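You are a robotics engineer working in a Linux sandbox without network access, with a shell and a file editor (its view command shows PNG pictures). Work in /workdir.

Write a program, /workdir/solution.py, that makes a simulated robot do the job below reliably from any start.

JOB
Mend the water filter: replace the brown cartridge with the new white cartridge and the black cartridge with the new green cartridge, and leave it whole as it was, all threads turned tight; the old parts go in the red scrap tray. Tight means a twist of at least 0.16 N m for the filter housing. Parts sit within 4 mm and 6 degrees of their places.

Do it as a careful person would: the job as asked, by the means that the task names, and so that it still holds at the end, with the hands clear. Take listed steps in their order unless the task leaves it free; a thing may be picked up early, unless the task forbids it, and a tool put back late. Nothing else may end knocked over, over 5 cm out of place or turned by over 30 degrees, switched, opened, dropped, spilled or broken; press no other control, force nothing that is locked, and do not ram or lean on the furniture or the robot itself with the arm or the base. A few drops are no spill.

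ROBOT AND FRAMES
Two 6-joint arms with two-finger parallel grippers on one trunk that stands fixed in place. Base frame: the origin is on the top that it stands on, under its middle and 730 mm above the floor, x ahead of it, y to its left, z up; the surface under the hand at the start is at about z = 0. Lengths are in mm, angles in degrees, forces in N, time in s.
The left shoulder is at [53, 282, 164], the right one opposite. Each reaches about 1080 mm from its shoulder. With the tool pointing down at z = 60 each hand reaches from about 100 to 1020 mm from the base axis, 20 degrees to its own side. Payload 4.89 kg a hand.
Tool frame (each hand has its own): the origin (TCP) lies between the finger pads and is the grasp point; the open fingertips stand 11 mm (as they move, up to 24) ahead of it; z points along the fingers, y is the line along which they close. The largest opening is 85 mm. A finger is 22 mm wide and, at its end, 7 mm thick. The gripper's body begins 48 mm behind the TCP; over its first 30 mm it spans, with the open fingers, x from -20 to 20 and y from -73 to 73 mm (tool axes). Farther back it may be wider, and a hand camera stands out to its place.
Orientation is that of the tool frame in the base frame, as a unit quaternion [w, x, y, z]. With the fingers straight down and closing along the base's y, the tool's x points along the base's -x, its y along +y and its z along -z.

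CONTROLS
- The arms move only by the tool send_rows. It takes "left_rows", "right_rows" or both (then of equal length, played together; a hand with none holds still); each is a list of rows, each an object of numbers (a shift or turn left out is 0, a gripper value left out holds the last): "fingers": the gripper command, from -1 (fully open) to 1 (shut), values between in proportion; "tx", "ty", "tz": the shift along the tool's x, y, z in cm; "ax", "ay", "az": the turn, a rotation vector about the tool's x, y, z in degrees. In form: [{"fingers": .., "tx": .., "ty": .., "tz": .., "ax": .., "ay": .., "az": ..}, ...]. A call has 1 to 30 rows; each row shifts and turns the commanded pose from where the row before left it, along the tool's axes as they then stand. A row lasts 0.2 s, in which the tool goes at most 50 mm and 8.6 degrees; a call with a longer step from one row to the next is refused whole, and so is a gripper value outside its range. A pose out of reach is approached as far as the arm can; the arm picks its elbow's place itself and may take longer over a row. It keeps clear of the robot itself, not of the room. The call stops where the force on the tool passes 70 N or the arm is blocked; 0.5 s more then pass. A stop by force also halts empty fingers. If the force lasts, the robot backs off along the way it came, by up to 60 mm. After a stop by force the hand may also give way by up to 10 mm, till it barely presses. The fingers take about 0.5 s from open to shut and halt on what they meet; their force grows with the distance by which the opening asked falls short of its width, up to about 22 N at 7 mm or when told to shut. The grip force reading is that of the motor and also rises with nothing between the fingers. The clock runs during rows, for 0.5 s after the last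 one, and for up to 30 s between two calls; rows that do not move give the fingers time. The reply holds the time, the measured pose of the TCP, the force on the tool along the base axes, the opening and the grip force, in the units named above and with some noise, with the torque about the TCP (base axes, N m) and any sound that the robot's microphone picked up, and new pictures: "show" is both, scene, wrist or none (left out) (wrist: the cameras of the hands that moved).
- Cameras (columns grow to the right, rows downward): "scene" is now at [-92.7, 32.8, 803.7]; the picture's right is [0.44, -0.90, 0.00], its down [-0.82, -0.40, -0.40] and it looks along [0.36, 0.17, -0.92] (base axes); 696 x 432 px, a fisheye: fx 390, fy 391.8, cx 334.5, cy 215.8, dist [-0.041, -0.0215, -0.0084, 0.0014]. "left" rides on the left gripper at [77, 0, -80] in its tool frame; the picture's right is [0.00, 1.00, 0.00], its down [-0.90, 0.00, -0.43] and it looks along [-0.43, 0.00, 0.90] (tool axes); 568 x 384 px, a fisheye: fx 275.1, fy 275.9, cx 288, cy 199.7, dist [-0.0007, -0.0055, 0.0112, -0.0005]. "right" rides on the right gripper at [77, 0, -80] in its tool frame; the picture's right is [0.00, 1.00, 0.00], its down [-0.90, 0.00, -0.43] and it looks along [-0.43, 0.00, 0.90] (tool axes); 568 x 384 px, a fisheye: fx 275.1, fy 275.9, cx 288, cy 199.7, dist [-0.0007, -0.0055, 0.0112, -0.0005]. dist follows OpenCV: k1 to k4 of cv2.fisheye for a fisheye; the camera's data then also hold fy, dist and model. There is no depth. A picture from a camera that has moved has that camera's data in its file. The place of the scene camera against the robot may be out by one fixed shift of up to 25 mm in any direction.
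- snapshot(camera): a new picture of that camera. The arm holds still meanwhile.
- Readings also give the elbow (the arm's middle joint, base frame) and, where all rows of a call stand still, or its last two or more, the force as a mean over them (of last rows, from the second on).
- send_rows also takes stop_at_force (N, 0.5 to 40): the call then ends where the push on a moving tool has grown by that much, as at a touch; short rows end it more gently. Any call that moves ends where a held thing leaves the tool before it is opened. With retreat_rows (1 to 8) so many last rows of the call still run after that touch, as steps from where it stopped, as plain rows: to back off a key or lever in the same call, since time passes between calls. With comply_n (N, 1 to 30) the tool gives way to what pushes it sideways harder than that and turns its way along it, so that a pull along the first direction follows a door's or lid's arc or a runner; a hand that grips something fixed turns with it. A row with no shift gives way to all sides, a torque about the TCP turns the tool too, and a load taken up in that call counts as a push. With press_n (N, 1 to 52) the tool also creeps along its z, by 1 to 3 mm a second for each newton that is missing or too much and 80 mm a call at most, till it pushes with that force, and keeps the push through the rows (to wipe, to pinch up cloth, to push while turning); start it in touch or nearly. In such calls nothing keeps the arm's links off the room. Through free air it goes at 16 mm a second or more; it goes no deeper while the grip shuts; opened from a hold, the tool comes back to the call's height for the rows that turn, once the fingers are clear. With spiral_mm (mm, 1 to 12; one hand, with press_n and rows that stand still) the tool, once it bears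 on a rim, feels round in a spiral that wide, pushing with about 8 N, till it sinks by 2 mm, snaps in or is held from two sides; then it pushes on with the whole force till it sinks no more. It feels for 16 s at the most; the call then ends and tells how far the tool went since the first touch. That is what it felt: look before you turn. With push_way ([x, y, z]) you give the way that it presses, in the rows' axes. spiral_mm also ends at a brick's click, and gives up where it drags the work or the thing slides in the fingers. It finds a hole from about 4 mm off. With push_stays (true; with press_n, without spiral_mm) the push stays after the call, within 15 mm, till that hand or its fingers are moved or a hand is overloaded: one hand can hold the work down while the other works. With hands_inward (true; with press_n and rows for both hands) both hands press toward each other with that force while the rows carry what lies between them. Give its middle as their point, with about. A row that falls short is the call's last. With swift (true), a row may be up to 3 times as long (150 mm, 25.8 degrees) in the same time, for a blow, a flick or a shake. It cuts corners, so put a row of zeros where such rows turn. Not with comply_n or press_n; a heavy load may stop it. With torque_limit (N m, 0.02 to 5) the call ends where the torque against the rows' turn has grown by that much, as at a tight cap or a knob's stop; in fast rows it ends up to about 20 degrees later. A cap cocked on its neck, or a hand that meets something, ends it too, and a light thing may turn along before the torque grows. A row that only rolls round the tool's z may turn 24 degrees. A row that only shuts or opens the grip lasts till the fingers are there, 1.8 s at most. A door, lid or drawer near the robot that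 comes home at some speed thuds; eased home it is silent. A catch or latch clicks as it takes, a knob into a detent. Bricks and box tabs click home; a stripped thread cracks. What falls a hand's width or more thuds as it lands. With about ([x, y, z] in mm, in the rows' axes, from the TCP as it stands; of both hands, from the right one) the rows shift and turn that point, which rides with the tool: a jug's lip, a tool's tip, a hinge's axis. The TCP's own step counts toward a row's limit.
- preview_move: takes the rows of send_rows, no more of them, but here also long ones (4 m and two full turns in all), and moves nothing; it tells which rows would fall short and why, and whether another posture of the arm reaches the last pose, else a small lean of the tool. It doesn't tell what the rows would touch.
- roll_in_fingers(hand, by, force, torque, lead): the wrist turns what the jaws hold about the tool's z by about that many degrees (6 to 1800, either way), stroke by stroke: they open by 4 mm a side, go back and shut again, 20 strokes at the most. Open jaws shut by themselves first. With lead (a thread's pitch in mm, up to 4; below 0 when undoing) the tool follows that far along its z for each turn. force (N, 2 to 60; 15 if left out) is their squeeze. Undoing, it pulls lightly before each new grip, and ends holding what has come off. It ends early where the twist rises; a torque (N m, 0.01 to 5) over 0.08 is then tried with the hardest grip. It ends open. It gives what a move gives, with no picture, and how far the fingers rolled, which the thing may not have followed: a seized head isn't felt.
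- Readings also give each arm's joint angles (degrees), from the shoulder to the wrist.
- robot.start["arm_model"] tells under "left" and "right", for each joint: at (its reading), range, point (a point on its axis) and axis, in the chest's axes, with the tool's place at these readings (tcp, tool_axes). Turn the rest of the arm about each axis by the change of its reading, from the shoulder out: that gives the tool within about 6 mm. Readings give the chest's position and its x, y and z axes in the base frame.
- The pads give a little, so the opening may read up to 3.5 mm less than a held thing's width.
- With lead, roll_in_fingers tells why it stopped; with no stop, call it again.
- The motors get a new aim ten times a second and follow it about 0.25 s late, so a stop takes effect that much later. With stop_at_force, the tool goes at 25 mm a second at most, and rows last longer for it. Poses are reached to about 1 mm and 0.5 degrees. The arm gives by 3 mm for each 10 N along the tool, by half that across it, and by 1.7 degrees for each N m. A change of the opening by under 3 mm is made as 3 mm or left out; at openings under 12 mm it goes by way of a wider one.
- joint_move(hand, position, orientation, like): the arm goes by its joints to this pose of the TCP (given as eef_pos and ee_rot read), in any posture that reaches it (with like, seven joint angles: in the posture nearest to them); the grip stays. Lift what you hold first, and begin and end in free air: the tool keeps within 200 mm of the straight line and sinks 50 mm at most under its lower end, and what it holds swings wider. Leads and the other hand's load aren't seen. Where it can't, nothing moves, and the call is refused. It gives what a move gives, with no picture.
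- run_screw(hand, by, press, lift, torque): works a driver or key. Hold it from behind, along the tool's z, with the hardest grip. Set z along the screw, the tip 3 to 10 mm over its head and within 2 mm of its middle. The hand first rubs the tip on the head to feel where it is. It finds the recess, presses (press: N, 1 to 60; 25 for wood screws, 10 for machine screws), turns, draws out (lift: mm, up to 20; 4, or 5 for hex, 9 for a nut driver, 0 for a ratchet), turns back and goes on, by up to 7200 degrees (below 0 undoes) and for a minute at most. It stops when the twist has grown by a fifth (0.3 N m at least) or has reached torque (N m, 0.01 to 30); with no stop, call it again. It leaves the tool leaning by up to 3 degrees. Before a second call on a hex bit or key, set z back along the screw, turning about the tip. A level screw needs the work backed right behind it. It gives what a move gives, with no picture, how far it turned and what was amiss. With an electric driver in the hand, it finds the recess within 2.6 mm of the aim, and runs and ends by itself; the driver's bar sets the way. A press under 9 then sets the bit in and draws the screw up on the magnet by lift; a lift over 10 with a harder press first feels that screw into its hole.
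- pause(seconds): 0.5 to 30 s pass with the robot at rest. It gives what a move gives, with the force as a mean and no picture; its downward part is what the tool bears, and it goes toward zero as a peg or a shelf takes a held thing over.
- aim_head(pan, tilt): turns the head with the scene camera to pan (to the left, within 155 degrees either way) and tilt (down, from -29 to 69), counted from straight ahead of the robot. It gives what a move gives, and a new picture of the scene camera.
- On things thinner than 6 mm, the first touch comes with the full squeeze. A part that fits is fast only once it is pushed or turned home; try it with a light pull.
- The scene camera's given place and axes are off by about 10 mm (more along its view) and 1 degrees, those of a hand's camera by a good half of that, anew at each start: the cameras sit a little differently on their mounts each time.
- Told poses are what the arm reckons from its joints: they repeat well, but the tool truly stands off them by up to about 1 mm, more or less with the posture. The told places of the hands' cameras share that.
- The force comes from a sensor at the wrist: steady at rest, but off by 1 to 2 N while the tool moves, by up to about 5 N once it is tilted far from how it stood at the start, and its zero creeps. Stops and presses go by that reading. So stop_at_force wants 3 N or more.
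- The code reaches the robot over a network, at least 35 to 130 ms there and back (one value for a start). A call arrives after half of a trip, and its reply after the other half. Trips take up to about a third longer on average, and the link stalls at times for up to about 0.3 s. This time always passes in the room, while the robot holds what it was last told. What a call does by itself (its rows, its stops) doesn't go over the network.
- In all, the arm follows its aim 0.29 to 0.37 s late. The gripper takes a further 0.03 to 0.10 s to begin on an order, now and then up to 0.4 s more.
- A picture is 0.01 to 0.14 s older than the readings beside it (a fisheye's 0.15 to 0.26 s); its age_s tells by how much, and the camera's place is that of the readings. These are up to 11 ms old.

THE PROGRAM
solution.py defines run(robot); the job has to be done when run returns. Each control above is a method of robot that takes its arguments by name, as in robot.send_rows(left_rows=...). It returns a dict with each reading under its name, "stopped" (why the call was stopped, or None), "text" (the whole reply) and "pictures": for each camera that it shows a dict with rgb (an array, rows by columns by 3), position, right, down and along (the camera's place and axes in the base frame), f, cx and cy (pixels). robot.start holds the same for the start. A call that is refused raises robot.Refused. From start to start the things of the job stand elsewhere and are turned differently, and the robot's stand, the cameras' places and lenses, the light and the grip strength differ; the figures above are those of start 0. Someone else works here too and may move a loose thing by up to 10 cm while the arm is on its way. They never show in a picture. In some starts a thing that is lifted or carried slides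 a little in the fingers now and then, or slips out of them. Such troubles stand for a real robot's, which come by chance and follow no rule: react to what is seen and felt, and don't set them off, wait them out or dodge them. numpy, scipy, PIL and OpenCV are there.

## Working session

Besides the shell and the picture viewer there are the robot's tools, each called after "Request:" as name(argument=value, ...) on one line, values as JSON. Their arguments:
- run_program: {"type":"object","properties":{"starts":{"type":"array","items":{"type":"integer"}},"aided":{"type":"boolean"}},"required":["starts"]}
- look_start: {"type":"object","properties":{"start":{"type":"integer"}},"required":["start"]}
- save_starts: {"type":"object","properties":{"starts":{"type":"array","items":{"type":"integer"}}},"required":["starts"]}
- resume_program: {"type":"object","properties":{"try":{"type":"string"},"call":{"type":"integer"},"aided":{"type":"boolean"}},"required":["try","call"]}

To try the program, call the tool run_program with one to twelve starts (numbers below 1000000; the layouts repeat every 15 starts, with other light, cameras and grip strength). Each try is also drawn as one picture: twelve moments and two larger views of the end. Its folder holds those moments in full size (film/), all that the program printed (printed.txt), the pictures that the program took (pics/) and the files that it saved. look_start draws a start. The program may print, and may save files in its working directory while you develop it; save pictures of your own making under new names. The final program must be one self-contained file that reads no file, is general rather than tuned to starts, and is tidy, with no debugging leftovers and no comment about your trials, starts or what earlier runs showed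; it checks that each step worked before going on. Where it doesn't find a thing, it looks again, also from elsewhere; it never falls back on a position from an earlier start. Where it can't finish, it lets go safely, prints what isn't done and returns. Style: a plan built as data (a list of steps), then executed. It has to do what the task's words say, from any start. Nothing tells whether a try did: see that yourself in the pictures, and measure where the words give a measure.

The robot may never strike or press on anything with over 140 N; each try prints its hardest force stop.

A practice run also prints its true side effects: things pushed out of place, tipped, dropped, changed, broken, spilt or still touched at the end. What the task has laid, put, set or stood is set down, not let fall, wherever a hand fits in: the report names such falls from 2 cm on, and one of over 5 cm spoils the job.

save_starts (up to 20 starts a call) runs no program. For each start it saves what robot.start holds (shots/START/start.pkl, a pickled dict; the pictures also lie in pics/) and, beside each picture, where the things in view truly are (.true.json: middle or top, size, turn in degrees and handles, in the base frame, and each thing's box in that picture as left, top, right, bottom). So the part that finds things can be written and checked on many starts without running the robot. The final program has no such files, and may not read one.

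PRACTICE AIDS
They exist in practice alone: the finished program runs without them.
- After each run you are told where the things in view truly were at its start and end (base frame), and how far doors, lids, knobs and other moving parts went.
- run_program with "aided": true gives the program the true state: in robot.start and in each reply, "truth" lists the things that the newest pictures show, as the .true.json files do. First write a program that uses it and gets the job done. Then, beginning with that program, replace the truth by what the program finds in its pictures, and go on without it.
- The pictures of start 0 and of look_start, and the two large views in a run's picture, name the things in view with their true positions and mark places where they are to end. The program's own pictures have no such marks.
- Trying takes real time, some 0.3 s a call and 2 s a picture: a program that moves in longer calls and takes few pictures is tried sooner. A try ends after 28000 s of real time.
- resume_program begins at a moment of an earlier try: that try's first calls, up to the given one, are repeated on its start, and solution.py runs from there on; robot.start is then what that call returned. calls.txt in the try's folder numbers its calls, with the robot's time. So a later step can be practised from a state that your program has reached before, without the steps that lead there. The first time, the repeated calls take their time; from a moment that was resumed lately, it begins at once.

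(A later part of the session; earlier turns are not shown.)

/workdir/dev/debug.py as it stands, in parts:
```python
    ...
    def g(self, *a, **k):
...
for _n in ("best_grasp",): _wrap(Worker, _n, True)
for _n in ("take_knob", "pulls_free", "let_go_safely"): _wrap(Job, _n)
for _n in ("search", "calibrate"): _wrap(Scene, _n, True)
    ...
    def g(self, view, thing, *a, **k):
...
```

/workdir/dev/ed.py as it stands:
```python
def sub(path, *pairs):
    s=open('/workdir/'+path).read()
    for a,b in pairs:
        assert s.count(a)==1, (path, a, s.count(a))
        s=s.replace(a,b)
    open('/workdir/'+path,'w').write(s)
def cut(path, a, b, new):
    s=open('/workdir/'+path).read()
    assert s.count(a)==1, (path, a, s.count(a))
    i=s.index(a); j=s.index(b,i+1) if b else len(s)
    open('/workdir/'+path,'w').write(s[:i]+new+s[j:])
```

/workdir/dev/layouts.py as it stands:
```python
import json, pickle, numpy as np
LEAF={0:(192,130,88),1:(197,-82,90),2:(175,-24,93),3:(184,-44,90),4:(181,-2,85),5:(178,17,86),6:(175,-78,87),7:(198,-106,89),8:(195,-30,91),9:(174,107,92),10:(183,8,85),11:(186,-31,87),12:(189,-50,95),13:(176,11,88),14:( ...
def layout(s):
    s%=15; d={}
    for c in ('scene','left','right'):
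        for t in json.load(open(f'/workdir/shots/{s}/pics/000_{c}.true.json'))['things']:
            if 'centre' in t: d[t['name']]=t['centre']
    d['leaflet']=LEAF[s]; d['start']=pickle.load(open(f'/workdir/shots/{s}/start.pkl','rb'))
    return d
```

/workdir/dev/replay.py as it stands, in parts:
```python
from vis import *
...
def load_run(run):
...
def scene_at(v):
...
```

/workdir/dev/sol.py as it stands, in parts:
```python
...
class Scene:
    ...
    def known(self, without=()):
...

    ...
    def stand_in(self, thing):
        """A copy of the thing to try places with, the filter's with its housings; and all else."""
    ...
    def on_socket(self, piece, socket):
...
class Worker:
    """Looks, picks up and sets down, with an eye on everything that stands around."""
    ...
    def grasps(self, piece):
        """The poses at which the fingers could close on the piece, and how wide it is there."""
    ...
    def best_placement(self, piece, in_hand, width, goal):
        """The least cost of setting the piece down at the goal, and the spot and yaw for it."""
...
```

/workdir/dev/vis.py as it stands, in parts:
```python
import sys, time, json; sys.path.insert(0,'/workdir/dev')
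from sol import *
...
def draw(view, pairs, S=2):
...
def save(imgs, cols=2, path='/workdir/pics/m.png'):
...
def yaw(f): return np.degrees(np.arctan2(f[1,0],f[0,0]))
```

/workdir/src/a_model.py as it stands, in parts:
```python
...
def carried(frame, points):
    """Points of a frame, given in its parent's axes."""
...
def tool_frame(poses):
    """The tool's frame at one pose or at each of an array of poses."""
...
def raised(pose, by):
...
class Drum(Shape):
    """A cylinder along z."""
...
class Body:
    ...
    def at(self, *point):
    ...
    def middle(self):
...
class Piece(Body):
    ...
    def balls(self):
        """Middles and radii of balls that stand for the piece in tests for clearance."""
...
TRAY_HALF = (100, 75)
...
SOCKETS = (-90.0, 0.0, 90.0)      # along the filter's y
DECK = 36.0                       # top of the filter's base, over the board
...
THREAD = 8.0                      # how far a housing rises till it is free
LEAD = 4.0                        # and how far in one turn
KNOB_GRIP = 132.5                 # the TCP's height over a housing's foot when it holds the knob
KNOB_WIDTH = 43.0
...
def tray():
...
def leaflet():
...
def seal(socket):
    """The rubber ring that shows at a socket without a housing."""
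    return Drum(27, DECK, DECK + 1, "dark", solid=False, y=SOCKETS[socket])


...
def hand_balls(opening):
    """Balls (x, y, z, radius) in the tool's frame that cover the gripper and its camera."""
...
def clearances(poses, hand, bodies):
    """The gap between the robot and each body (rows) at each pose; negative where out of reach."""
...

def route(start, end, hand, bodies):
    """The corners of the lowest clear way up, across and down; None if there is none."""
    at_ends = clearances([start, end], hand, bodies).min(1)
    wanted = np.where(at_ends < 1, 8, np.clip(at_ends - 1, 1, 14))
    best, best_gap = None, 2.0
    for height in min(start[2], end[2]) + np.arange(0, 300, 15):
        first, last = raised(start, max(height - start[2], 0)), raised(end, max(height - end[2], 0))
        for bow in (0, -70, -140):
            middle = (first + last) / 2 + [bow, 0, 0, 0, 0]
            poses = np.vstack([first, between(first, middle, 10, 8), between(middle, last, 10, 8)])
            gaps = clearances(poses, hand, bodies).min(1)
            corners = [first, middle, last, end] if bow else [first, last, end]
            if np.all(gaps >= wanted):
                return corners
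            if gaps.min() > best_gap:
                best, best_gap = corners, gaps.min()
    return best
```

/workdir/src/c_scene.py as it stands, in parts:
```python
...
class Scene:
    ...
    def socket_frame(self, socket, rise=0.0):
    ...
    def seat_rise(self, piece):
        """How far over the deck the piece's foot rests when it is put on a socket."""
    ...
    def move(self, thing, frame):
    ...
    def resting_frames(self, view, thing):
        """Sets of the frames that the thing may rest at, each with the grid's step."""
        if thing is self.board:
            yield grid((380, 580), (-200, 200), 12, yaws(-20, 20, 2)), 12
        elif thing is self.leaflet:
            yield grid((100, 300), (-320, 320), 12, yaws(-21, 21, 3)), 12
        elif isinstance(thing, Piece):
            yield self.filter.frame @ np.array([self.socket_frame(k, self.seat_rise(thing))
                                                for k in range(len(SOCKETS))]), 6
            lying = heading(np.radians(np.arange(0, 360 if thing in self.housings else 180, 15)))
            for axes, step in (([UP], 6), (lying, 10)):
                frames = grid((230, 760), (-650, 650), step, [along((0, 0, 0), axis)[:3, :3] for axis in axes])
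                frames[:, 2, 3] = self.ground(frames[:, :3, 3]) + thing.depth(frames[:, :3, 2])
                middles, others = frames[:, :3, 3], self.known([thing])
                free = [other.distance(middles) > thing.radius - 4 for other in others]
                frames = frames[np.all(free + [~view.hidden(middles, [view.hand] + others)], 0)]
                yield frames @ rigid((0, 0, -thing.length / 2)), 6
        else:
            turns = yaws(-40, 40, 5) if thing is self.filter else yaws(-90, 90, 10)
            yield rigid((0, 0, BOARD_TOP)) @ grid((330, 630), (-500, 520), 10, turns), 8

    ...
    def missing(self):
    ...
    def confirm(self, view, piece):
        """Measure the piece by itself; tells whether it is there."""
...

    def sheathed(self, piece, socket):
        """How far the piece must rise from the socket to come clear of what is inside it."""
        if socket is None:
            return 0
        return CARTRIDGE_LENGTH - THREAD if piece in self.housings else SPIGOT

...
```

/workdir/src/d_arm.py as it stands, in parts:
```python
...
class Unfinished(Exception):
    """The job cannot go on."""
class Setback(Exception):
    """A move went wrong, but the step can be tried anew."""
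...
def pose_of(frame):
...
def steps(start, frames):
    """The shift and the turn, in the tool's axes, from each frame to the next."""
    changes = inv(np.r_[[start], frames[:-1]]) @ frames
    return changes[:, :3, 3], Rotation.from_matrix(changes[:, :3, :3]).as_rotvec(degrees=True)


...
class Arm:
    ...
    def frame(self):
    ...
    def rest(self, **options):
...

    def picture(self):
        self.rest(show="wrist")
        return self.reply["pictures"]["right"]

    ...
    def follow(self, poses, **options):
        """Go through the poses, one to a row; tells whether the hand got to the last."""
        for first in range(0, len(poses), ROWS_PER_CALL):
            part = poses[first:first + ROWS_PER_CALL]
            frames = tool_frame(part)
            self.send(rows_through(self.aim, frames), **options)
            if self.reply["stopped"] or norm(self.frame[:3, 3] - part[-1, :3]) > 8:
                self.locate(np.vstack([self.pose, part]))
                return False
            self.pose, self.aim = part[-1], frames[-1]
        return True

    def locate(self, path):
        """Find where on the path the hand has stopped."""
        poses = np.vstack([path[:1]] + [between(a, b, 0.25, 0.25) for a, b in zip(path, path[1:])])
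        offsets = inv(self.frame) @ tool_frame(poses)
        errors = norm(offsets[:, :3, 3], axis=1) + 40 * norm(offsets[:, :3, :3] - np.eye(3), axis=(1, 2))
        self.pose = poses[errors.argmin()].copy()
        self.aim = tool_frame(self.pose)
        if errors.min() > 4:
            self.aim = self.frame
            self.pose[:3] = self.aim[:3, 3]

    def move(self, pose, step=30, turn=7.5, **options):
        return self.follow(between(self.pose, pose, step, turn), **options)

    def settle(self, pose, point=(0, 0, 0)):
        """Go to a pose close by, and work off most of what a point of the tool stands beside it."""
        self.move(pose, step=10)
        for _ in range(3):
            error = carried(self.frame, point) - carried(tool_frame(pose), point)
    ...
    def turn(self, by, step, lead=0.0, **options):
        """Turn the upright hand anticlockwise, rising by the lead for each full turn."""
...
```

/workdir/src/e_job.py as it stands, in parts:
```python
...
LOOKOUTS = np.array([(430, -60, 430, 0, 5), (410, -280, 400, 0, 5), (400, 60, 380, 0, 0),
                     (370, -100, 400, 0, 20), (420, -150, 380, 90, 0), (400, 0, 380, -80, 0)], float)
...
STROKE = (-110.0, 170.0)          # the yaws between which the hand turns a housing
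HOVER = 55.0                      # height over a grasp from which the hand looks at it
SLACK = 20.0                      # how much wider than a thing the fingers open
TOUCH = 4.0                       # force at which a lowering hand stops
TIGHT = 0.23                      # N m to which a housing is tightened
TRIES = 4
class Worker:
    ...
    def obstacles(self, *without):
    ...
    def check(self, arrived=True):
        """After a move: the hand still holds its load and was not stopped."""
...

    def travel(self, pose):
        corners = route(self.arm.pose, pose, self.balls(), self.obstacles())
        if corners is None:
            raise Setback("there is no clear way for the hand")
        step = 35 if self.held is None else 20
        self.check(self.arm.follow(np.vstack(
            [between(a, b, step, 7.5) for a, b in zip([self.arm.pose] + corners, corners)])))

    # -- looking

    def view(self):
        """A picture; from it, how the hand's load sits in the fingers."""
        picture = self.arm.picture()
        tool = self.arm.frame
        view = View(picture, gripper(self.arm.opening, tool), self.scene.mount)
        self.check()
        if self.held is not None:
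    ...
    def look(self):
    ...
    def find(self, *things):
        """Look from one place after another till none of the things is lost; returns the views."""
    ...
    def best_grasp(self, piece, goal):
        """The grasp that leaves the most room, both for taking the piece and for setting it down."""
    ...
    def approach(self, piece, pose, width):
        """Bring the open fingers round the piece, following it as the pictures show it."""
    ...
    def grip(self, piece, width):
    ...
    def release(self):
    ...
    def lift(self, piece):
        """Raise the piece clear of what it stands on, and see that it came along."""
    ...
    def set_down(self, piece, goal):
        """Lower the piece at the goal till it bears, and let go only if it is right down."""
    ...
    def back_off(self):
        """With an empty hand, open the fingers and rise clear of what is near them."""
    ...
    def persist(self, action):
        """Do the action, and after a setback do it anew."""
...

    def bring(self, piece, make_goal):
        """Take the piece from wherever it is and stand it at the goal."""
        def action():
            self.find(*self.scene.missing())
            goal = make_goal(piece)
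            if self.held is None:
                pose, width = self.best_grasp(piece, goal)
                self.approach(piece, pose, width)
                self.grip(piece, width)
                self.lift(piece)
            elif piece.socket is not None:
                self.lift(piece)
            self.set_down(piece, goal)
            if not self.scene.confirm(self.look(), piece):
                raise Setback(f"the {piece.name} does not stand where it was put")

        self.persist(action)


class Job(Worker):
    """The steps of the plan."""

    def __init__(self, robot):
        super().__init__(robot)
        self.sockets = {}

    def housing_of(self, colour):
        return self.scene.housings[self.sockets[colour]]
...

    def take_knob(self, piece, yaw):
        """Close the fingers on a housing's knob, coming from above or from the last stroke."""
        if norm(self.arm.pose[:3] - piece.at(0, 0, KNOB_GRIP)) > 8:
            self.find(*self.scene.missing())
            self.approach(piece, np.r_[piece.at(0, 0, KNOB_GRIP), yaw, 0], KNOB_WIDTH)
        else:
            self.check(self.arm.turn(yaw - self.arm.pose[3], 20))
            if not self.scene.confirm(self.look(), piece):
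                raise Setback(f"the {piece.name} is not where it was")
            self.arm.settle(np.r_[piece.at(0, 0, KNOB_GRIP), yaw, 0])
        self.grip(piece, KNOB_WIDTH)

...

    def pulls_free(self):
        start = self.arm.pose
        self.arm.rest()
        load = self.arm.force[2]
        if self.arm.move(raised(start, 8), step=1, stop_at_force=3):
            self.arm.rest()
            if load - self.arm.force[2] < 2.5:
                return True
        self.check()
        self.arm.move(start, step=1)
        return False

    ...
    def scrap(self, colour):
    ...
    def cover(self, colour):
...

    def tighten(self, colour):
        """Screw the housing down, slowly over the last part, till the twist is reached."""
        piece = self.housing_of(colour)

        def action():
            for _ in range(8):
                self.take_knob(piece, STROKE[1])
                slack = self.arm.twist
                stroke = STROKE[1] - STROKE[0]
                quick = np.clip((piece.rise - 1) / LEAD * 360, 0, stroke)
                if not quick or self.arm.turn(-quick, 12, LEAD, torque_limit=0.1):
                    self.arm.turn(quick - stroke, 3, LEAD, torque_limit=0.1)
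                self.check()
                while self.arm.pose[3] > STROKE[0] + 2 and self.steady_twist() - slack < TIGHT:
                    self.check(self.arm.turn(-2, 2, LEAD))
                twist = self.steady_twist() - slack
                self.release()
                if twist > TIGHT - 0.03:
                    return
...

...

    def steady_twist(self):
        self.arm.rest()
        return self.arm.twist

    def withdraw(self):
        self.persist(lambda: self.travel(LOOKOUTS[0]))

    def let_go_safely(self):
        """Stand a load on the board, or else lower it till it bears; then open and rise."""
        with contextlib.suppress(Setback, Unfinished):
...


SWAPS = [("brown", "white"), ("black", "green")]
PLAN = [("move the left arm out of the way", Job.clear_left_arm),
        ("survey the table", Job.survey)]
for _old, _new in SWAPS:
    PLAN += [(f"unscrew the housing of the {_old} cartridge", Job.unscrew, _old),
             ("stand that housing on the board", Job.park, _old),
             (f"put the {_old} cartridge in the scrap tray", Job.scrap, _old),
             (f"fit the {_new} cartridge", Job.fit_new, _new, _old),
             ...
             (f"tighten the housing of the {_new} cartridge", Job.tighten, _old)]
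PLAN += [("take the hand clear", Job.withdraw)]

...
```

```bash
cd /workdir/dev && cat > /tmp/e1.py <<'EOF'
import sys; sys.path.insert(0,'/workdir/dev')
from ed import *
sub('src/a_model.py',
('return Drum(27, DECK','return Drum(28.5, DECK'),
('''def route(start, end, hand, bodies):
    """The corners of the lowest clear way up, across and down; None if there is none."""
''','''def route(start, end, hand, bodies, lowest):
    """The corners of the lowest clear way up, across and down; None if there is none."""
'''),
('for height in min(start[2], end[2]) + np.arange(0, 300, 15):','for height in max(min(start[2], end[2]), lowest) + np.arange(0, 300, 15):'))
sub('src/c_scene.py',
('''            yield self.filter.frame @ np.array([self.socket_frame(k, self.seat_rise(thing))
                                                for k in range(len(SOCKETS))]), 6
''','''            rivals = self.housings if thing in self.housings else self.pieces
            for socket in set(range(len(SOCKETS))) - {rival.socket for rival in rivals if rival is not thing}:
                yield (self.filter.frame @ self.socket_frame(socket, self.seat_rise(thing)))[None], 6
'''),
('''    def sheathed(''','''    def is_scrapped(self, piece):
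        x, y, z = carried(inv(self.tray.frame), piece.middle)
        return abs(x) < TRAY_HALF[0] - 15 and abs(y) < TRAY_HALF[1] - 15

    def sheathed('''))
sub('src/d_arm.py',
('''            if self.reply["stopped"] or norm(self.frame[:3, 3] - part[-1, :3]) > 8:
''','''            if self.reply["stopped"] or norm(self.frame[:3, 3] - part[-1, :3]) > 15:
'''),
('''        if errors.min() > 4:
            self.aim = self.frame
            self.pose[:3] = self.aim[:3, 3]
''','''        if errors.min() > 4:
            self.rebase()

    def rebase(self):
        """Where the hand has drifted off its aim, count the next rows from where it stands."""
        (shift,), (turn,) = steps(self.aim, [self.frame])
        if norm(shift) > 2 or norm(turn) > 0.5:
            self.aim, pose = self.frame, pose_of(self.frame)
            pose[3] += 360 * round((self.pose[3] - pose[3]) / 360)
            self.pose = pose
'''),
('changes = inv(np.r_[[start], frames[:-1]]) @ frames','changes = inv([start, *frames[:-1]]) @ frames'),
('''    def picture(self):
''','''    def steady_twist(self):
        readings = []
        for _ in range(2):
            self.rest()
            readings.append(self.twist)
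        return np.mean(readings)

    def picture(self):
'''))
cut('src/e_job.py','    def travel(self, pose):','    # -- looking','''    def travel(self, pose):
        """Go to the pose: a load as low as there is room, an empty hand over all that is loose."""
        step, lowest = (35, CRUISE) if self.held is None else (20, 0)
        corners = route(self.arm.pose, pose, self.balls(), self.obstacles(), lowest)
        if corners is None:
            raise Setback("there is no clear way for the hand")
        for corner in corners:
            if norm(corner - self.arm.pose) > 3 or corner is pose:
                self.arm.rebase()
                self.check(self.arm.move(corner, step))
        self.arm.rebase()

''')
sub('src/e_job.py',('SLACK = 20.0 ','CRUISE = 180.0                    # least height at which the empty hand crosses the table\nSLACK = 20.0 '),
('TIGHT = 0.23 ','TIGHT = 0.22 '))
cut('src/e_job.py','    def bring(self','class Job','''    def take(self, piece, goal):
        pose, width = self.best_grasp(piece, goal)
        self.approach(piece, pose, width)
        self.grip(piece, width)

    def bring(self, piece, make_goal):
        """Take the piece from wherever it is and stand it at the goal."""
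        def action():
            self.find(*self.scene.missing())
            goal = make_goal(piece)
            if self.held is None and goal.socket is not None and piece.lean > 20:
                self.bring(piece, self.scene.on_board)
            if self.held is None:
                self.take(piece, goal)
                self.lift(piece)
            elif piece.socket is not None:
                self.lift(piece)
            self.set_down(piece, goal)
            if not self.scene.confirm(self.look(), piece):
                raise Setback(f"the {piece.name} does not stand where it was put")

        self.persist(action)


''')
cut('src/e_job.py','    def take_knob(self','    def pulls_free','''    def reach_knob(self, piece, yaw):
        """Bring the open fingers round a housing's knob, from above or from the last stroke."""
        if norm(self.arm.pose[:3] - piece.at(0, 0, KNOB_GRIP)) > 8:
            self.approach(piece, np.r_[piece.at(0, 0, KNOB_GRIP), yaw, 0], KNOB_WIDTH)
        else:
            self.check(self.arm.turn(yaw - self.arm.pose[3], 20))
            if not self.scene.confirm(self.look(), piece):
                raise Setback(f"the {piece.name} is not where it was")
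            self.arm.settle(np.r_[piece.at(0, 0, KNOB_GRIP), yaw, 0])

    def stroke(self, piece, by, step, **options):
        """Turn the housing along its thread; tells whether it went all the way."""
        start = self.arm.pose[3]
        arrived = self.arm.turn(by, step, LEAD, **options)
        piece.rise += LEAD * (self.arm.pose[3] - start) / 360
        return arrived

    def take(self, piece, goal):
        """A housing on a socket is undone stroke by stroke till a light pull lifts it."""
        if piece.socket is None or piece not in self.scene.housings:
            return super().take(piece, goal)
        for _ in range(8):
            self.reach_knob(piece, STROKE[0])
            self.grip(piece, KNOB_WIDTH)
            if piece.rise > THREAD - 1 and self.pulls_free():
                return
            self.check(self.stroke(piece, STROKE[1] - STROKE[0], 15))
            if piece.rise > THREAD + 0.5 and self.pulls_free():
                return
            self.release()
        raise Unfinished(f"the {piece.name} does not come off")

''')
cut('src/e_job.py','    def tighten(self','    def let_go_safely','''    def run_down(self, piece):
        """One stroke, slow over the thread's last part; tells whether the twist began to grow."""
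        whole = STROKE[1] - STROKE[0]
        quick = np.clip((piece.rise - 1) / LEAD * 360, 0, whole)
        stopped = any(not self.stroke(piece, -by, step, torque_limit=0.1)
                      for by, step in ((quick, 12), (whole - quick, 3)) if by)
        self.check()
        return stopped

    def pull_up(self, piece, idle):
        """Turn on in small steps; tells whether the twist, over its idle reading, got to tight."""
        while self.arm.pose[3] > STROKE[0] - 10:
            self.check(self.stroke(piece, -2, 2))
            twist = self.arm.steady_twist() - idle
            if not 0.07 < twist < TIGHT:
                return twist >= TIGHT
        return False

    def tighten(self, colour):
        """Screw the housing down till it is tight; put it on anew where it binds too early."""
        piece = self.housing_of(colour)

        def action():
            self.find(*self.scene.missing())
            if piece.socket != self.sockets[colour] or piece.rise > THREAD + 2:
                self.cover(colour)
            for _ in range(8):
                self.reach_knob(piece, STROKE[1])
                idle = self.arm.steady_twist()
                self.grip(piece, KNOB_WIDTH)
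                tight = self.run_down(piece) and self.pull_up(piece, idle)
                self.release()
                if tight and self.scene.confirm(self.look(), piece) and piece.rise < 2:
                    return self.back_off()
                if tight:
                    self.cover(colour)
            raise Unfinished(f"the {piece.name} does not become tight")

        self.persist(action)

    def inspect(self):
        """From clear of the work, see that the old cartridges are still in the tray."""
        def action():
            self.travel(LOOKOUTS[2])
            self.look()
            strays = [old for old, _ in SWAPS if not self.scene.is_scrapped(self.scene.cartridges[old])]
            for old in strays:
                self.scrap(old)
            if strays:
                raise Setback("an old cartridge was not in the tray")

        self.persist(action)

''')
sub('src/e_job.py',('''    PLAN += [(f"unscrew the housing of the {_old} cartridge", Job.unscrew, _old),
             ("stand that housing on the board", Job.park, _old),
''','''    PLAN += [(f"unscrew the housing of the {_old} cartridge and stand it by", Job.park, _old),
'''),('[("take the hand clear", Job.withdraw)]','[("take the hand clear and look the work over", Job.inspect)]'))
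sub('dev/debug.py',('"take_knob", "pulls_free"','"reach_knob", "pulls_free", "run_down", "pull_up"'))
EOF
python3 /tmp/e1.py && ./build.sh dev/debug.py
```

```text
1548 solution.py
```

Request:
run_program(starts=[2,3,7], aided=true)

```text
start 2: the program ran to its end; ended at 242 s after 141 calls; force stops 0; side effects: none; picture: runs/014_start2/film.png
truly, at the start (base frame, mm): white cartridge middle [609.0, -250.0, 60.0], turned -162.0 degrees; green cartridge middle [460.0, -279.0, 60.0], turned -134.0 degrees; pink cartridge middle [475.0, 125.0, 96.0], turned 90.0 degrees; filter housing middle [475.0, -55.0, 111.0], turned 90.0 degrees; filter housing middle [475.0, 35.0, 111.0], turned 90.0 degrees; filter housing middle [475.0, 125.0, 111.0], turned 90.0 degrees; brown cartridge middle [475.0, -55.0, 96.0], turned 90.0 degrees; black cartridge middle [475.0, 35.0, 96.0], turned 90.0 degrees; purifier scrap top [475.0, 370.0, 16.0], turned 90.0 degrees; red scrap tray middle [475.0, 370.0, 30.0], turned 90.0 degrees; water filter base middle [475.0, 56.0, 75.0], turned 90.0 degrees; grey board middle [475.0, 55.0, 10.0], turned 90.0 degrees; filter leaflet middle [175.0, -24.0, 133.0], turned 93.0 degrees
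truly, at the end (base frame, mm): white cartridge middle [527.0, -197.0, 60.0], turned 143.0 degrees; green cartridge middle [460.0, -279.0, 60.0], turned -134.0 degrees; pink cartridge middle [475.0, 125.0, 96.0], turned 90.0 degrees; filter housing middle [375.0, -184.0, 75.0], turned -156.0 degrees; filter housing middle [475.0, 35.0, 111.0], turned 90.0 degrees; filter housing middle [475.0, 125.0, 111.0], turned 90.0 degrees; brown cartridge middle [434.0, 356.0, 64.0], turned 150.0 degrees; black cartridge middle [475.0, 35.0, 96.0], turned 90.0 degrees; purifier scrap top [475.0, 370.0, 16.0], turned 90.0 degrees; water filter base middle [475.0, 56.0, 75.0], turned 90.0 degrees; filter leaflet middle [175.0, -24.0, 133.0], turned 93.0 degrees; grey board middle [475.0, 55.0, 10.0], turned 90.0 degrees
Trying again: the white cartridge did not go right down
Trying again: the white cartridge did not go right down
Trying again: the white cartridge did not go right down
Trying again: the white cartridge did not go right down
Could not fit the white cartridge: the white cartridge did not go right down.
Not done: fit the white cartridge; put the housing over the white cartridge; tighten the housing of the white cartridge; unscrew the housing of the black cartridge and stand it by; put the black cartridge in the scrap tray; fit the green cartridge; put the housing over the green cartridge; tighten the housing of the green cartridge; take the hand clear and look the work over.

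start 3: the program ran to its end; ended at 160 s after 90 calls; force stops 0; side effects: none; picture: runs/014_start3/film.png
truly, at the start (base frame, mm): white cartridge middle [616.0, -319.0, 60.0], turned 36.0 degrees; green cartridge middle [380.0, -140.0, 60.0], turned 139.0 degrees; pink cartridge middle [475.0, 25.0, 96.0], turned 90.0 degrees; filter housing middle [475.0, -155.0, 111.0], turned 90.0 degrees; filter housing middle [475.0, -65.0, 111.0], turned 90.0 degrees; filter housing middle [475.0, 25.0, 111.0], turned 90.0 degrees; brown cartridge middle [475.0, -155.0, 96.0], turned 90.0 degrees; black cartridge middle [475.0, -65.0, 96.0], turned 90.0 degrees; purifier scrap top [475.0, 270.0, 16.0], turned 90.0 degrees; red scrap tray middle [475.0, 270.0, 30.0], turned 90.0 degrees; water filter base middle [475.0, -44.0, 75.0], turned 90.0 degrees; grey board middle [475.0, -45.0, 10.0], turned 90.0 degrees; filter leaflet middle [184.0, -44.0, 133.0], turned 90.0 degrees
truly, at the end (base frame, mm): white cartridge middle [616.0, -319.0, 60.0], turned 35.0 degrees; green cartridge middle [380.0, -140.0, 60.0], turned 138.0 degrees; pink cartridge middle [475.0, 25.0, 96.0], turned 90.0 degrees; filter housing middle [408.0, -311.0, 75.0], turned -175.0 degrees; filter housing middle [474.0, -65.0, 111.0], turned 90.0 degrees; filter housing middle [475.0, 25.0, 111.0], turned 90.0 degrees; brown cartridge middle [462.0, 257.0, 64.0], turned 89.0 degrees; black cartridge middle [474.0, -65.0, 96.0], turned 90.0 degrees; purifier scrap top [475.0, 270.0, 16.0], turned 90.0 degrees; water filter base middle [474.0, -44.0, 75.0], turned 90.0 degrees; filter leaflet middle [184.0, -44.0, 133.0], turned 90.0 degrees; grey board middle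 [475.0, -45.0, 10.0], turned 90.0 degrees
Could not fit the white cartridge: there is no room to take the white cartridge and set it down.
Not done: fit the white cartridge; put the housing over the white cartridge; tighten the housing of the white cartridge; unscrew the housing of the black cartridge and stand it by; put the black cartridge in the scrap tray; fit the green cartridge; put the housing over the green cartridge; tighten the housing of the green cartridge; take the hand clear and look the work over.

start 7: the program ran to its end; ended at 223 s after 128 calls; force stops 0; side effects: none; picture: runs/014_start7/film.png
truly, at the start (base frame, mm): white cartridge middle [532.0, -321.0, 60.0], turned -67.0 degrees; green cartridge middle [432.0, -267.0, 60.0], turned -22.0 degrees; pink cartridge middle [475.0, 25.0, 96.0], turned 90.0 degrees; filter housing middle [475.0, -155.0, 111.0], turned 90.0 degrees; filter housing middle [475.0, -65.0, 111.0], turned 90.0 degrees; filter housing middle [475.0, 25.0, 111.0], turned 90.0 degrees; brown cartridge middle [475.0, -155.0, 96.0], turned 90.0 degrees; black cartridge middle [475.0, -65.0, 96.0], turned 90.0 degrees; purifier scrap top [475.0, 270.0, 16.0], turned 90.0 degrees; red scrap tray middle [475.0, 270.0, 30.0], turned 90.0 degrees; water filter base middle [475.0, -43.0, 75.0], turned 90.0 degrees; grey board middle [475.0, -45.0, 10.0], turned 90.0 degrees; filter leaflet middle [198.0, -106.0, 133.0], turned 89.0 degrees
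truly, at the end (base frame, mm): white cartridge middle [423.0, -370.0, 60.0], turned -67.0 degrees; green cartridge middle [432.0, -267.0, 60.0], turned -22.0 degrees; pink cartridge middle [475.0, 25.0, 96.0], turned 90.0 degrees; filter housing middle [573.0, -234.0, 75.0], turned -152.0 degrees; filter housing middle [475.0, -65.0, 111.0], turned 90.0 degrees; filter housing middle [475.0, 25.0, 111.0], turned 90.0 degrees; brown cartridge middle [461.0, 258.0, 64.0], turned 89.0 degrees; black cartridge middle [475.0, -65.0, 96.0], turned 90.0 degrees; purifier scrap top [475.0, 270.0, 16.0], turned 90.0 degrees; water filter base middle [475.0, -43.0, 75.0], turned 90.0 degrees; filter leaflet middle [198.0, -106.0, 133.0], turned 89.0 degrees; grey board middle [475.0, -45.0, 10.0], turned 90.0 degrees
Trying again: the white cartridge did not go right down
Trying again: the white cartridge does not show in the fingers
Trying again: the white cartridge does not show in the fingers
Trying again: the white cartridge does not show in the fingers
Could not fit the white cartridge: the white cartridge does not show in the fingers.
Not done: fit the white cartridge; put the housing over the white cartridge; tighten the housing of the white cartridge; unscrew the housing of the black cartridge and stand it by; put the black cartridge in the scrap tray; fit the green cartridge; put the housing over the green cartridge; tighten the housing of the green cartridge; take the hand clear and look the work over.
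```

```bash
cd /workdir; for s in 2 7; do echo "#### $s"; sed -n '/fit the white/,$p' runs/014_start$s/log.txt | cut -c1-200 | grep -v "^ *> t[0-9.]* [0-9]*  \[" | head -42; done; grep mount runs/014_start*/log.txt | cut -c1-120
```

```text
#### 2
===== fit the white cartridge t 156.4 cpu 12
BRING white cartridge function
  FIND
  best_grasp white cartridge Goal -> ([ 606.7 -250.7   91.   135.    30. ], 38) cpu 0.1
  APPROACH white cartridge [ 606.7 -250.7   91.   135.    30. ] 38
    TRAVEL [ 606.7 -250.7  146.   135.    30. ]
    > t166.4 picture [ 606.1 -250.7  145.3 -225.1   30. ]
    confirm white cartridge True n98 s0.70 [ 608.8 -249.4   59.5] d [2.1 1.3 0. ] err [-0.2  0.6 -0.5] tilt 0 lean 0.0 rise -36.0
    > t171.2 10 {'stop_at_force': 4.0} [ 608.6 -249.7   90.4 -225.    30. ] F [-0.6 -0.1  0. ] T 0.030 w 57.5  
    > t172.3 picture [ 608.9 -249.8   89.5 -225.1   30. ]
    confirm white cartridge True n89 s0.67 [ 608.7 -249.8   59.5] d [-0.1 -0.4  0. ] err [-0.3  0.2 -0.5] tilt 0 lean 0.0 rise -36.0
  GRIP white cartridge 38
  LIFT white cartridge
    > t178.5 picture [ 608.4 -249.9  115.9 -225.3   29.9]
    track_held white cartridge True n75 s0.71 (still n72 s0.61) [ 608.4 -249.7   84.4] d [0. 0. 0.] err [0.4 0.3 0.4] tilt 0 lean 0.2 rise -36.0
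  SET_DOWN white cartridge Goal
    TRAVEL [474.7 -54.4 168.  -45.   30. ]
    > t188.1 picture [474.8 -53.7 167.8 -44.9  29.7]
    track_held white cartridge True n31 s0.56 (still n32 s0.35) [474.6 -53.2 136.2] d [-0.1  0.8 -0.1] err [-0.4  1.8  0.2] tilt 1 lean 1.4 rise -36.0
    track filter True n240 s0.84 [476.4  35.   12. ] d [ 1.4 -0.5  0. ] err [1.5 0. ] tilt 0 yaw 90.0 yaw -0.4
    > t192.0 12 {'stop_at_force': 4.0} [474.1 -54.4 141.9 -45.1  28.3] F [-0.2  1.3 -0.2] T -0.010 w 37.3 stopped in row 11 : touch 
  !! set_down Setback the white cartridge did not go right down
  BACK_OFF
  FIND
  SET_DOWN white cartridge Goal
    TRAVEL [475.3 -54.9 168.1 -45.   28.4]
    > t195.5 picture [475.2 -55.1 168.5 -45.   28. ]
    track_held white cartridge True n31 s0.56 (still n31 s0.53) [475.9 -55.2 136.9] d [0. 0. 0.] err [-0.1  1.8 -0.1] tilt 2 lean 0.4 rise -36.0
    track filter True n243 s0.85 [476.3  35.3  12. ] d [-0.1  0.2  0. ] err [1.5 0.3] tilt 0 yaw 90.0 yaw -0.4
    > t200.4 12 {'stop_at_force': 4.0} [474.1 -54.  141.4 -45.   28.3] F [-0.6  0.8 -0.1] T -0.030 w 37.3 stopped in row 11 : touch 
  !! set_down Setback the white cartridge did not go right down
  BACK_OFF
  FIND
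  SET_DOWN white cartridge Goal
    TRAVEL [475.2 -54.7 168.1 -45.   28.4]
    > t203.8 picture [474.5 -54.  168.5 -45.   28. ]
    track_held white cartridge True n31 s0.56 (still n31 s0.58) [475.2 -54.1 136.9] d [0. 0. 0.] err [-0.8  1.9 -0.1] tilt 2 lean 0.4 rise -36.0
    track filter True n242 s0.85 [476.2  35.2  12. ] d [-0.1 -0.1  0. ] err [1.3 0.2] tilt 0 yaw 90.0 yaw -0.4
    > t207.9 12 {'stop_at_force': 4.0} [474.  -53.9 140.8 -45.   28.3] F [-0.8  1.3  0.2] T -0.040 w 37.3 stopped in row 11 : touch 
  !! set_down Setback the white cartridge did not go right down
  BACK_OFF
  FIND
#### 7
===== fit the white cartridge t 158.3 cpu 10
BRING white cartridge function
  FIND
  best_grasp white cartridge Goal -> ([ 531.6 -320.1   91.    90.    15. ], 38) cpu 0.1
  APPROACH white cartridge [ 531.6 -320.1   91.    90.    15. ] 38
    TRAVEL [ 531.6 -320.1  146.    90.    15. ]
    > t168.1 picture [ 531.1 -320.1  145.6 -269.8   15. ]
    confirm white cartridge True n168 s0.82 [ 532.4 -319.9   59.5] d [0.8 0.2 0. ] err [ 0.4  1.1 -0.5] tilt 0 lean 0.0 rise -36.0
    > t172.1 10 {'stop_at_force': 4.0} [ 532.5 -320.2   90.8 -269.8   15. ] F [-0.3  0.   1. ] T 0.040 w 56.6  
    > t173.2 picture [ 532.5 -320.2   90.8 -269.8   15. ]
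    confirm white cartridge True n150 s0.71 [ 532.4 -320.4   59.5] d [-0.1 -0.5  0. ] err [ 0.4  0.6 -0.5] tilt 0 lean 0.0 rise -36.0
  GRIP white cartridge 38
  LIFT white cartridge
    > t178.7 picture [ 532.5 -319.9  115.6 -269.8   15. ]
    track_held white cartridge True n125 s0.80 (still n126 s0.70) [ 532.4 -320.2   84.1] d [0. 0. 0.] err [0.4 0.8 0.1] tilt 0 lean 0.1 rise -36.0
  SET_DOWN white cartridge Goal
    TRAVEL [ 474.8 -154.1  168.    90.    15. ]
    > t184.7 picture [ 474.4 -154.6  167.7 -269.8   15. ]
    track_held white cartridge True n22 s0.70 (still n22 s0.37) [ 474.6 -157.7  141.3] d [ 0.3 -2.8  5.1] err [-0.4 -2.7  5.3] tilt 0 lean 0.7 rise -36.0
    track filter True n62 s0.91 [475.1 -64.4  12. ] d [-0.1 -0.   0. ] err [ 0.1 -0.4] tilt 0 yaw 90.0 yaw 0.0
    > t191.1 12 {'stop_at_force': 4.0} [ 475.3 -151.4  144.6 -269.7   14.5] F [1.1 0.1 0.6] T -0.040 w 37.6 stopped in row 9 : touch 
  !! set_down Setback the white cartridge did not go right down
  BACK_OFF
  FIND
  SET_DOWN white cartridge Goal
    TRAVEL [ 474.3 -151.7  162.9  105.    14.3]
    > t195.7 picture [ 473.9 -151.8  162.8 -254.8   14.5]
    track_held white cartridge False n31 s0.44 (still n30 s0.40) [ 475.  -154.5  136.4] d [0. 0. 0.] err [ 1.  -2.5  5.4] tilt 0 lean 0.2 rise -36.0
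  !! set_down Setback the white cartridge does not show in the fingers
  BACK_OFF
  FIND
  SET_DOWN white cartridge Goal
    TRAVEL [ 474.3 -151.7  162.9  105.    14.3]
    > t197.9 picture [ 473.9 -151.8  162.8 -254.8   14.5]
    track_held white cartridge False n31 s0.42 (still n30 s0.37) [ 475.  -154.5  136.4] d [0. 0. 0.] err [ 1.  -2.5  5.4] tilt 0 lean 0.2 rise -36.0
  !! set_down Setback the white cartridge does not show in the fingers
  BACK_OFF
  FIND
  SET_DOWN white cartridge Goal
    TRAVEL [ 474.3 -151.7  162.9  105.    14.3]
    > t200.1 picture [ 473.9 -151.8  162.8 -254.8   14.5]
    track_held white cartridge False n29 s0.50 (still n30 s0.40) [ 475.  -154.5  136.4] d [0. 0. 0.] err [ 1.  -2.5  5.4] tilt 0 lean 0.2 rise -36.0
runs/014_start2/log.txt:mount [4.67, -0.05, -8.32, -0.15, 0.18, 0.76, -0.28] {'brown': 0, 'black': 1} [('board', array([
runs/014_start3/log.txt:mount [0.33, 2.16, -0.16, -0.41, 0.83, -0.76, -0.36] {'brown': 0, 'black': 1} [('board', array([
runs/014_start7/log.txt:mount [-3.08, 3.78, -6.02, 0.49, 0.12, 0.0, -0.41] {'brown': 0, 'black': 1} [('board', array([47
```

```bash
cd /workdir/dev && cat > t_held.py <<'EOF'
from replay import *
ims=[]
for run,ts in (('014_start2',(178.5,188.1)),('014_start7',(178.7,184.7))):
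    V=load_run(run); ref=None
    for v in V:
        if v['t'] in ts:
            sc=scene_at(v); c=sc.cartridges['white']
            if ref is None: ref=inv(v['tool'])@c.frame
            c.frame=v['tool']@ref
            ims.append(draw(v['view'],[sc.stand_in(c)],3)[350:1100,550:1200])
save(ims,4)
EOF
python3 t_held.py
```

```text
(no output)
```

View /workdir/pics/m.png

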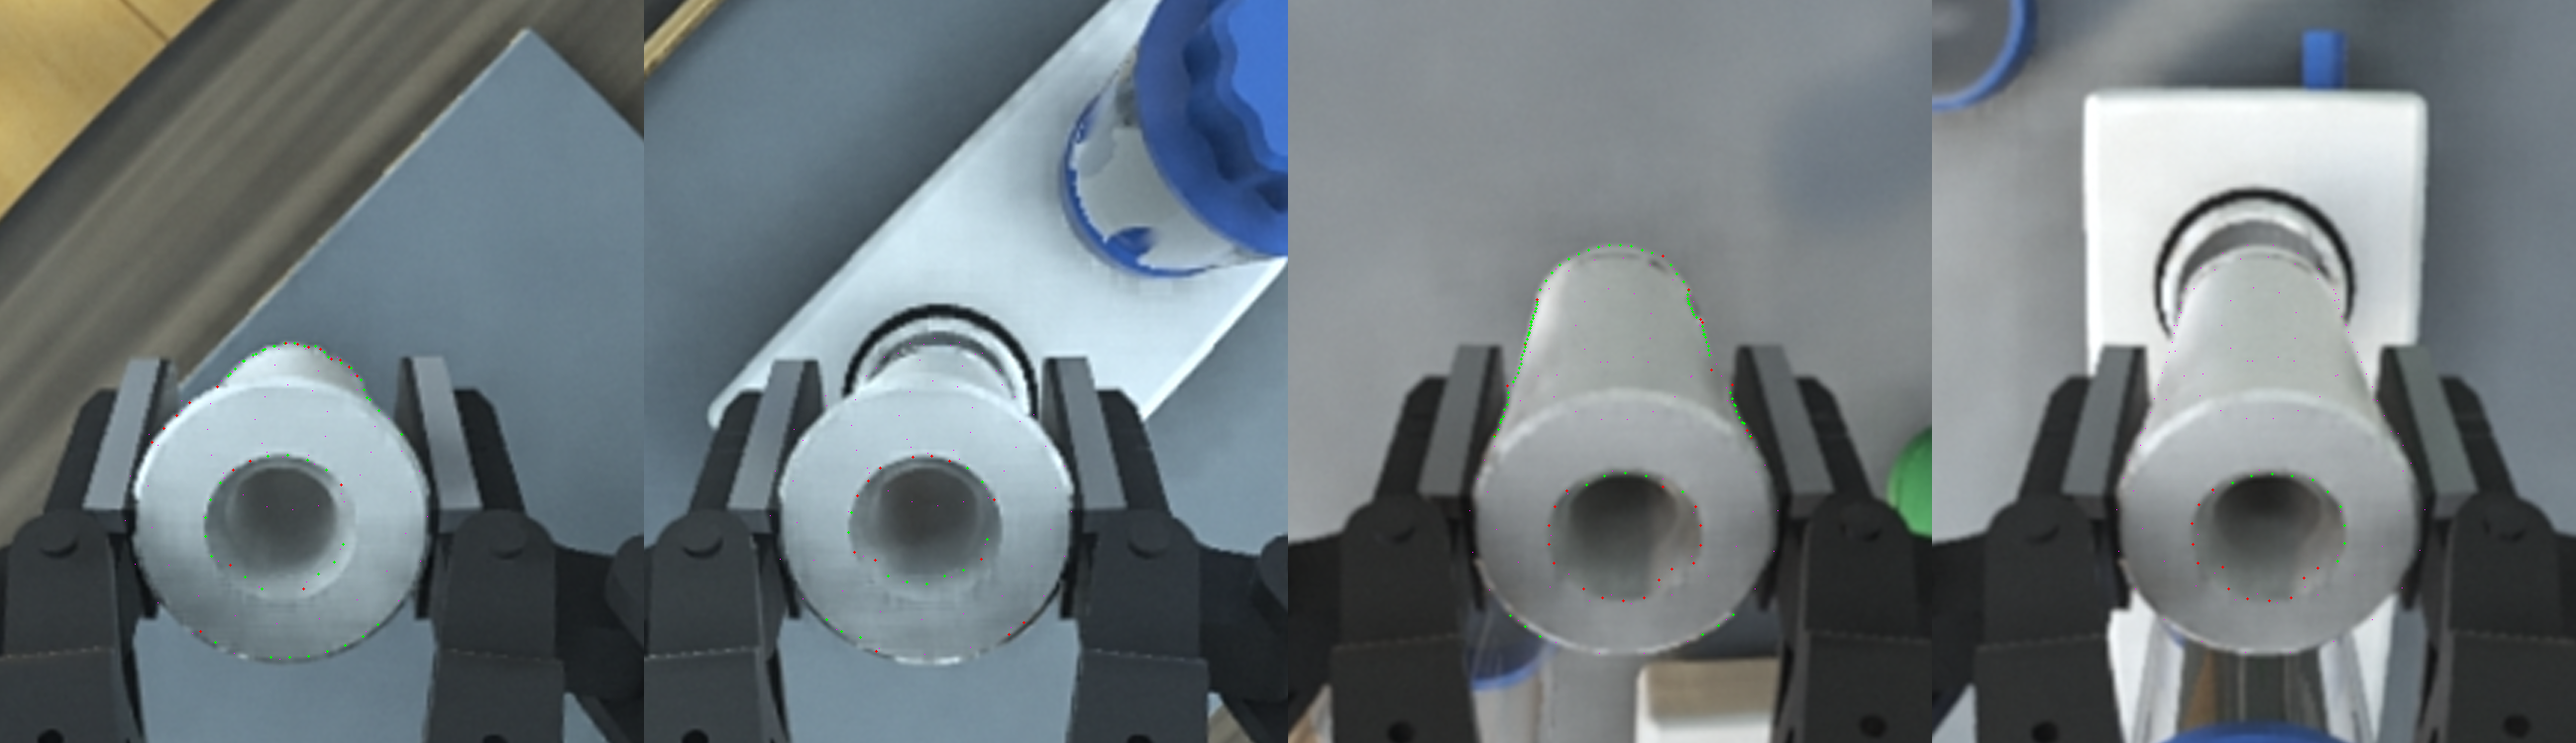

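```bash
cd /workdir/dev && cat > t_room.py <<'EOF'
from replay import *
V=load_run('014_start3'); sc=scene_at(V[-1])
print([(t.name,t.middle.round()) for t in sc.known()], yaw(sc.leaflet.frame))
class A: pose=np.array([0,0,0,90,0.]); opening=58
w=Worker.__new__(Worker); w.scene=sc; w.fixtures=[]; w.held=None; w.arm=A()
c=sc.cartridges['white']; poses,width=w.grasps(c); obs=w.obstacles(c)
G=np.array([clearances(raised(poses,r),hand_balls(58),obs) for r in (0,40,110)]); g=G.min(0)
for k in np.argsort(-g.min(0))[:14]:
    ih=inv(tool_frame(poses[k]))@c.frame
    print(poses[k,3:],G[:,:,k].min(1).round(),([o.name for o in obs]+['table'])[g[:,k].argmin()],w.best_placement(c,ih,38,sc.on_socket(c,0))[::2])
EOF
python3 t_room.py; cat t_plan.py
```

```text
[('board', array([475., -44.,   0.])), ('leaflet', array([184., -51.,   0.])), ('scrap tray', array([475., 271.,  12.])), ('filter', array([473., -65.,  12.])), ('housing 1', array([ 409., -311.,   75.])), ('housing 2', array([473., -65., 111.])), ('housing 3', array([473.,  25., 111.])), ('brown cartridge', array([462., 257.,  64.])), ('white cartridge', array([ 618., -317.,   60.])), ('black cartridge', array([473., -65.,  96.])), ('green cartridge', array([ 381., -141.,   60.]))] 0.8843105429932278
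[-60. -45.] [-2.  8. 23.] leaflet (np.float64(43.119542093951424), np.float64(15.0))
[120.  45.] [-2.  8. 23.] leaflet (np.float64(35.874069763711546), np.float64(-120.0))
[105.  45.] [-3.  5. 18.] leaflet (np.float64(35.874069763711674), np.float64(-120.0))
[-75. -45.] [-3.  5. 18.] leaflet (np.float64(43.119542093951324), np.float64(15.0))
[120.  30.] [-3.  5. 18.] leaflet (np.float64(2.1), np.float64(-120.0))
[-60. -30.] [-3.  5. 18.] leaflet (np.float64(0.3842348112417482), np.float64(60.0))
[-45. -30.] [-4.  6. 19.] leaflet (np.float64(0.3842348112417299), np.float64(60.0))
[135.  30.] [-4.  6. 19.] leaflet (np.float64(2.1), np.float64(-120.0))
[105.  30.] [-5.  2. 13.] leaflet (np.float64(2.1), np.float64(-120.0))
[-75. -30.] [-5.  2. 13.] leaflet (np.float64(0.3842348112417338), np.float64(60.0))
[135.  45.] [-6.  5. 23.] leaflet (np.float64(35.874069763711546), np.float64(-120.0))
[-45. -45.] [-6.  5. 23.] leaflet (np.float64(43.11954209395126), np.float64(15.0))
[-30. -30.] [-7.  3. 16.] leaflet (np.float64(0.3842348112417299), np.float64(60.0))
[150.  30.] [-7.  3. 16.] leaflet (np.float64(2.1), np.float64(-120.0))
import sys; sys.path.insert(0,'/workdir/dev'); sys.path.insert(0,'/workdir/src')
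from a_model import *
from layouts import *
np.set_printoptions(suppress=True, precision=0, linewidth=200)
for s in range(15):
    d=layout(s); L=leaflet(); L.frame=rigid((*d['leaflet'][:2],0),(0,0,d['leaflet'][2]-90))
    ym=d['black cartridge'][1]; hb=hand_balls(60)
    c=lambda p: clearances(np.array(p,float),hb,[L])[0]
    row=[c([*d['start']['right_eef_pos'],0,0])[0], c([520,ym,230,0,50])[0], c([470,-40,430,0,25])[0]]
    row2=[c([*d[k+' cartridge'][:2],95,0,0])[0] for k in ('white','green')]
    row3=[c([475,y,131,90,0])[0] for y in (ym-90,ym)]
    row4=[c([x,d['red scrap tray'][1]-35,z,90,0])[0] for x,z in ((415,100),(415,200),(475,100),(475,200))]
    row5=[c([475,d['red scrap tray'][1],z,-90,30])[0] for z in (100,200,270)]
    print(s,'start/E/over',np.array(row),'new',np.array(row2),'sock',np.array(row3),'tray',np.array(row4),np.array(row5))
```

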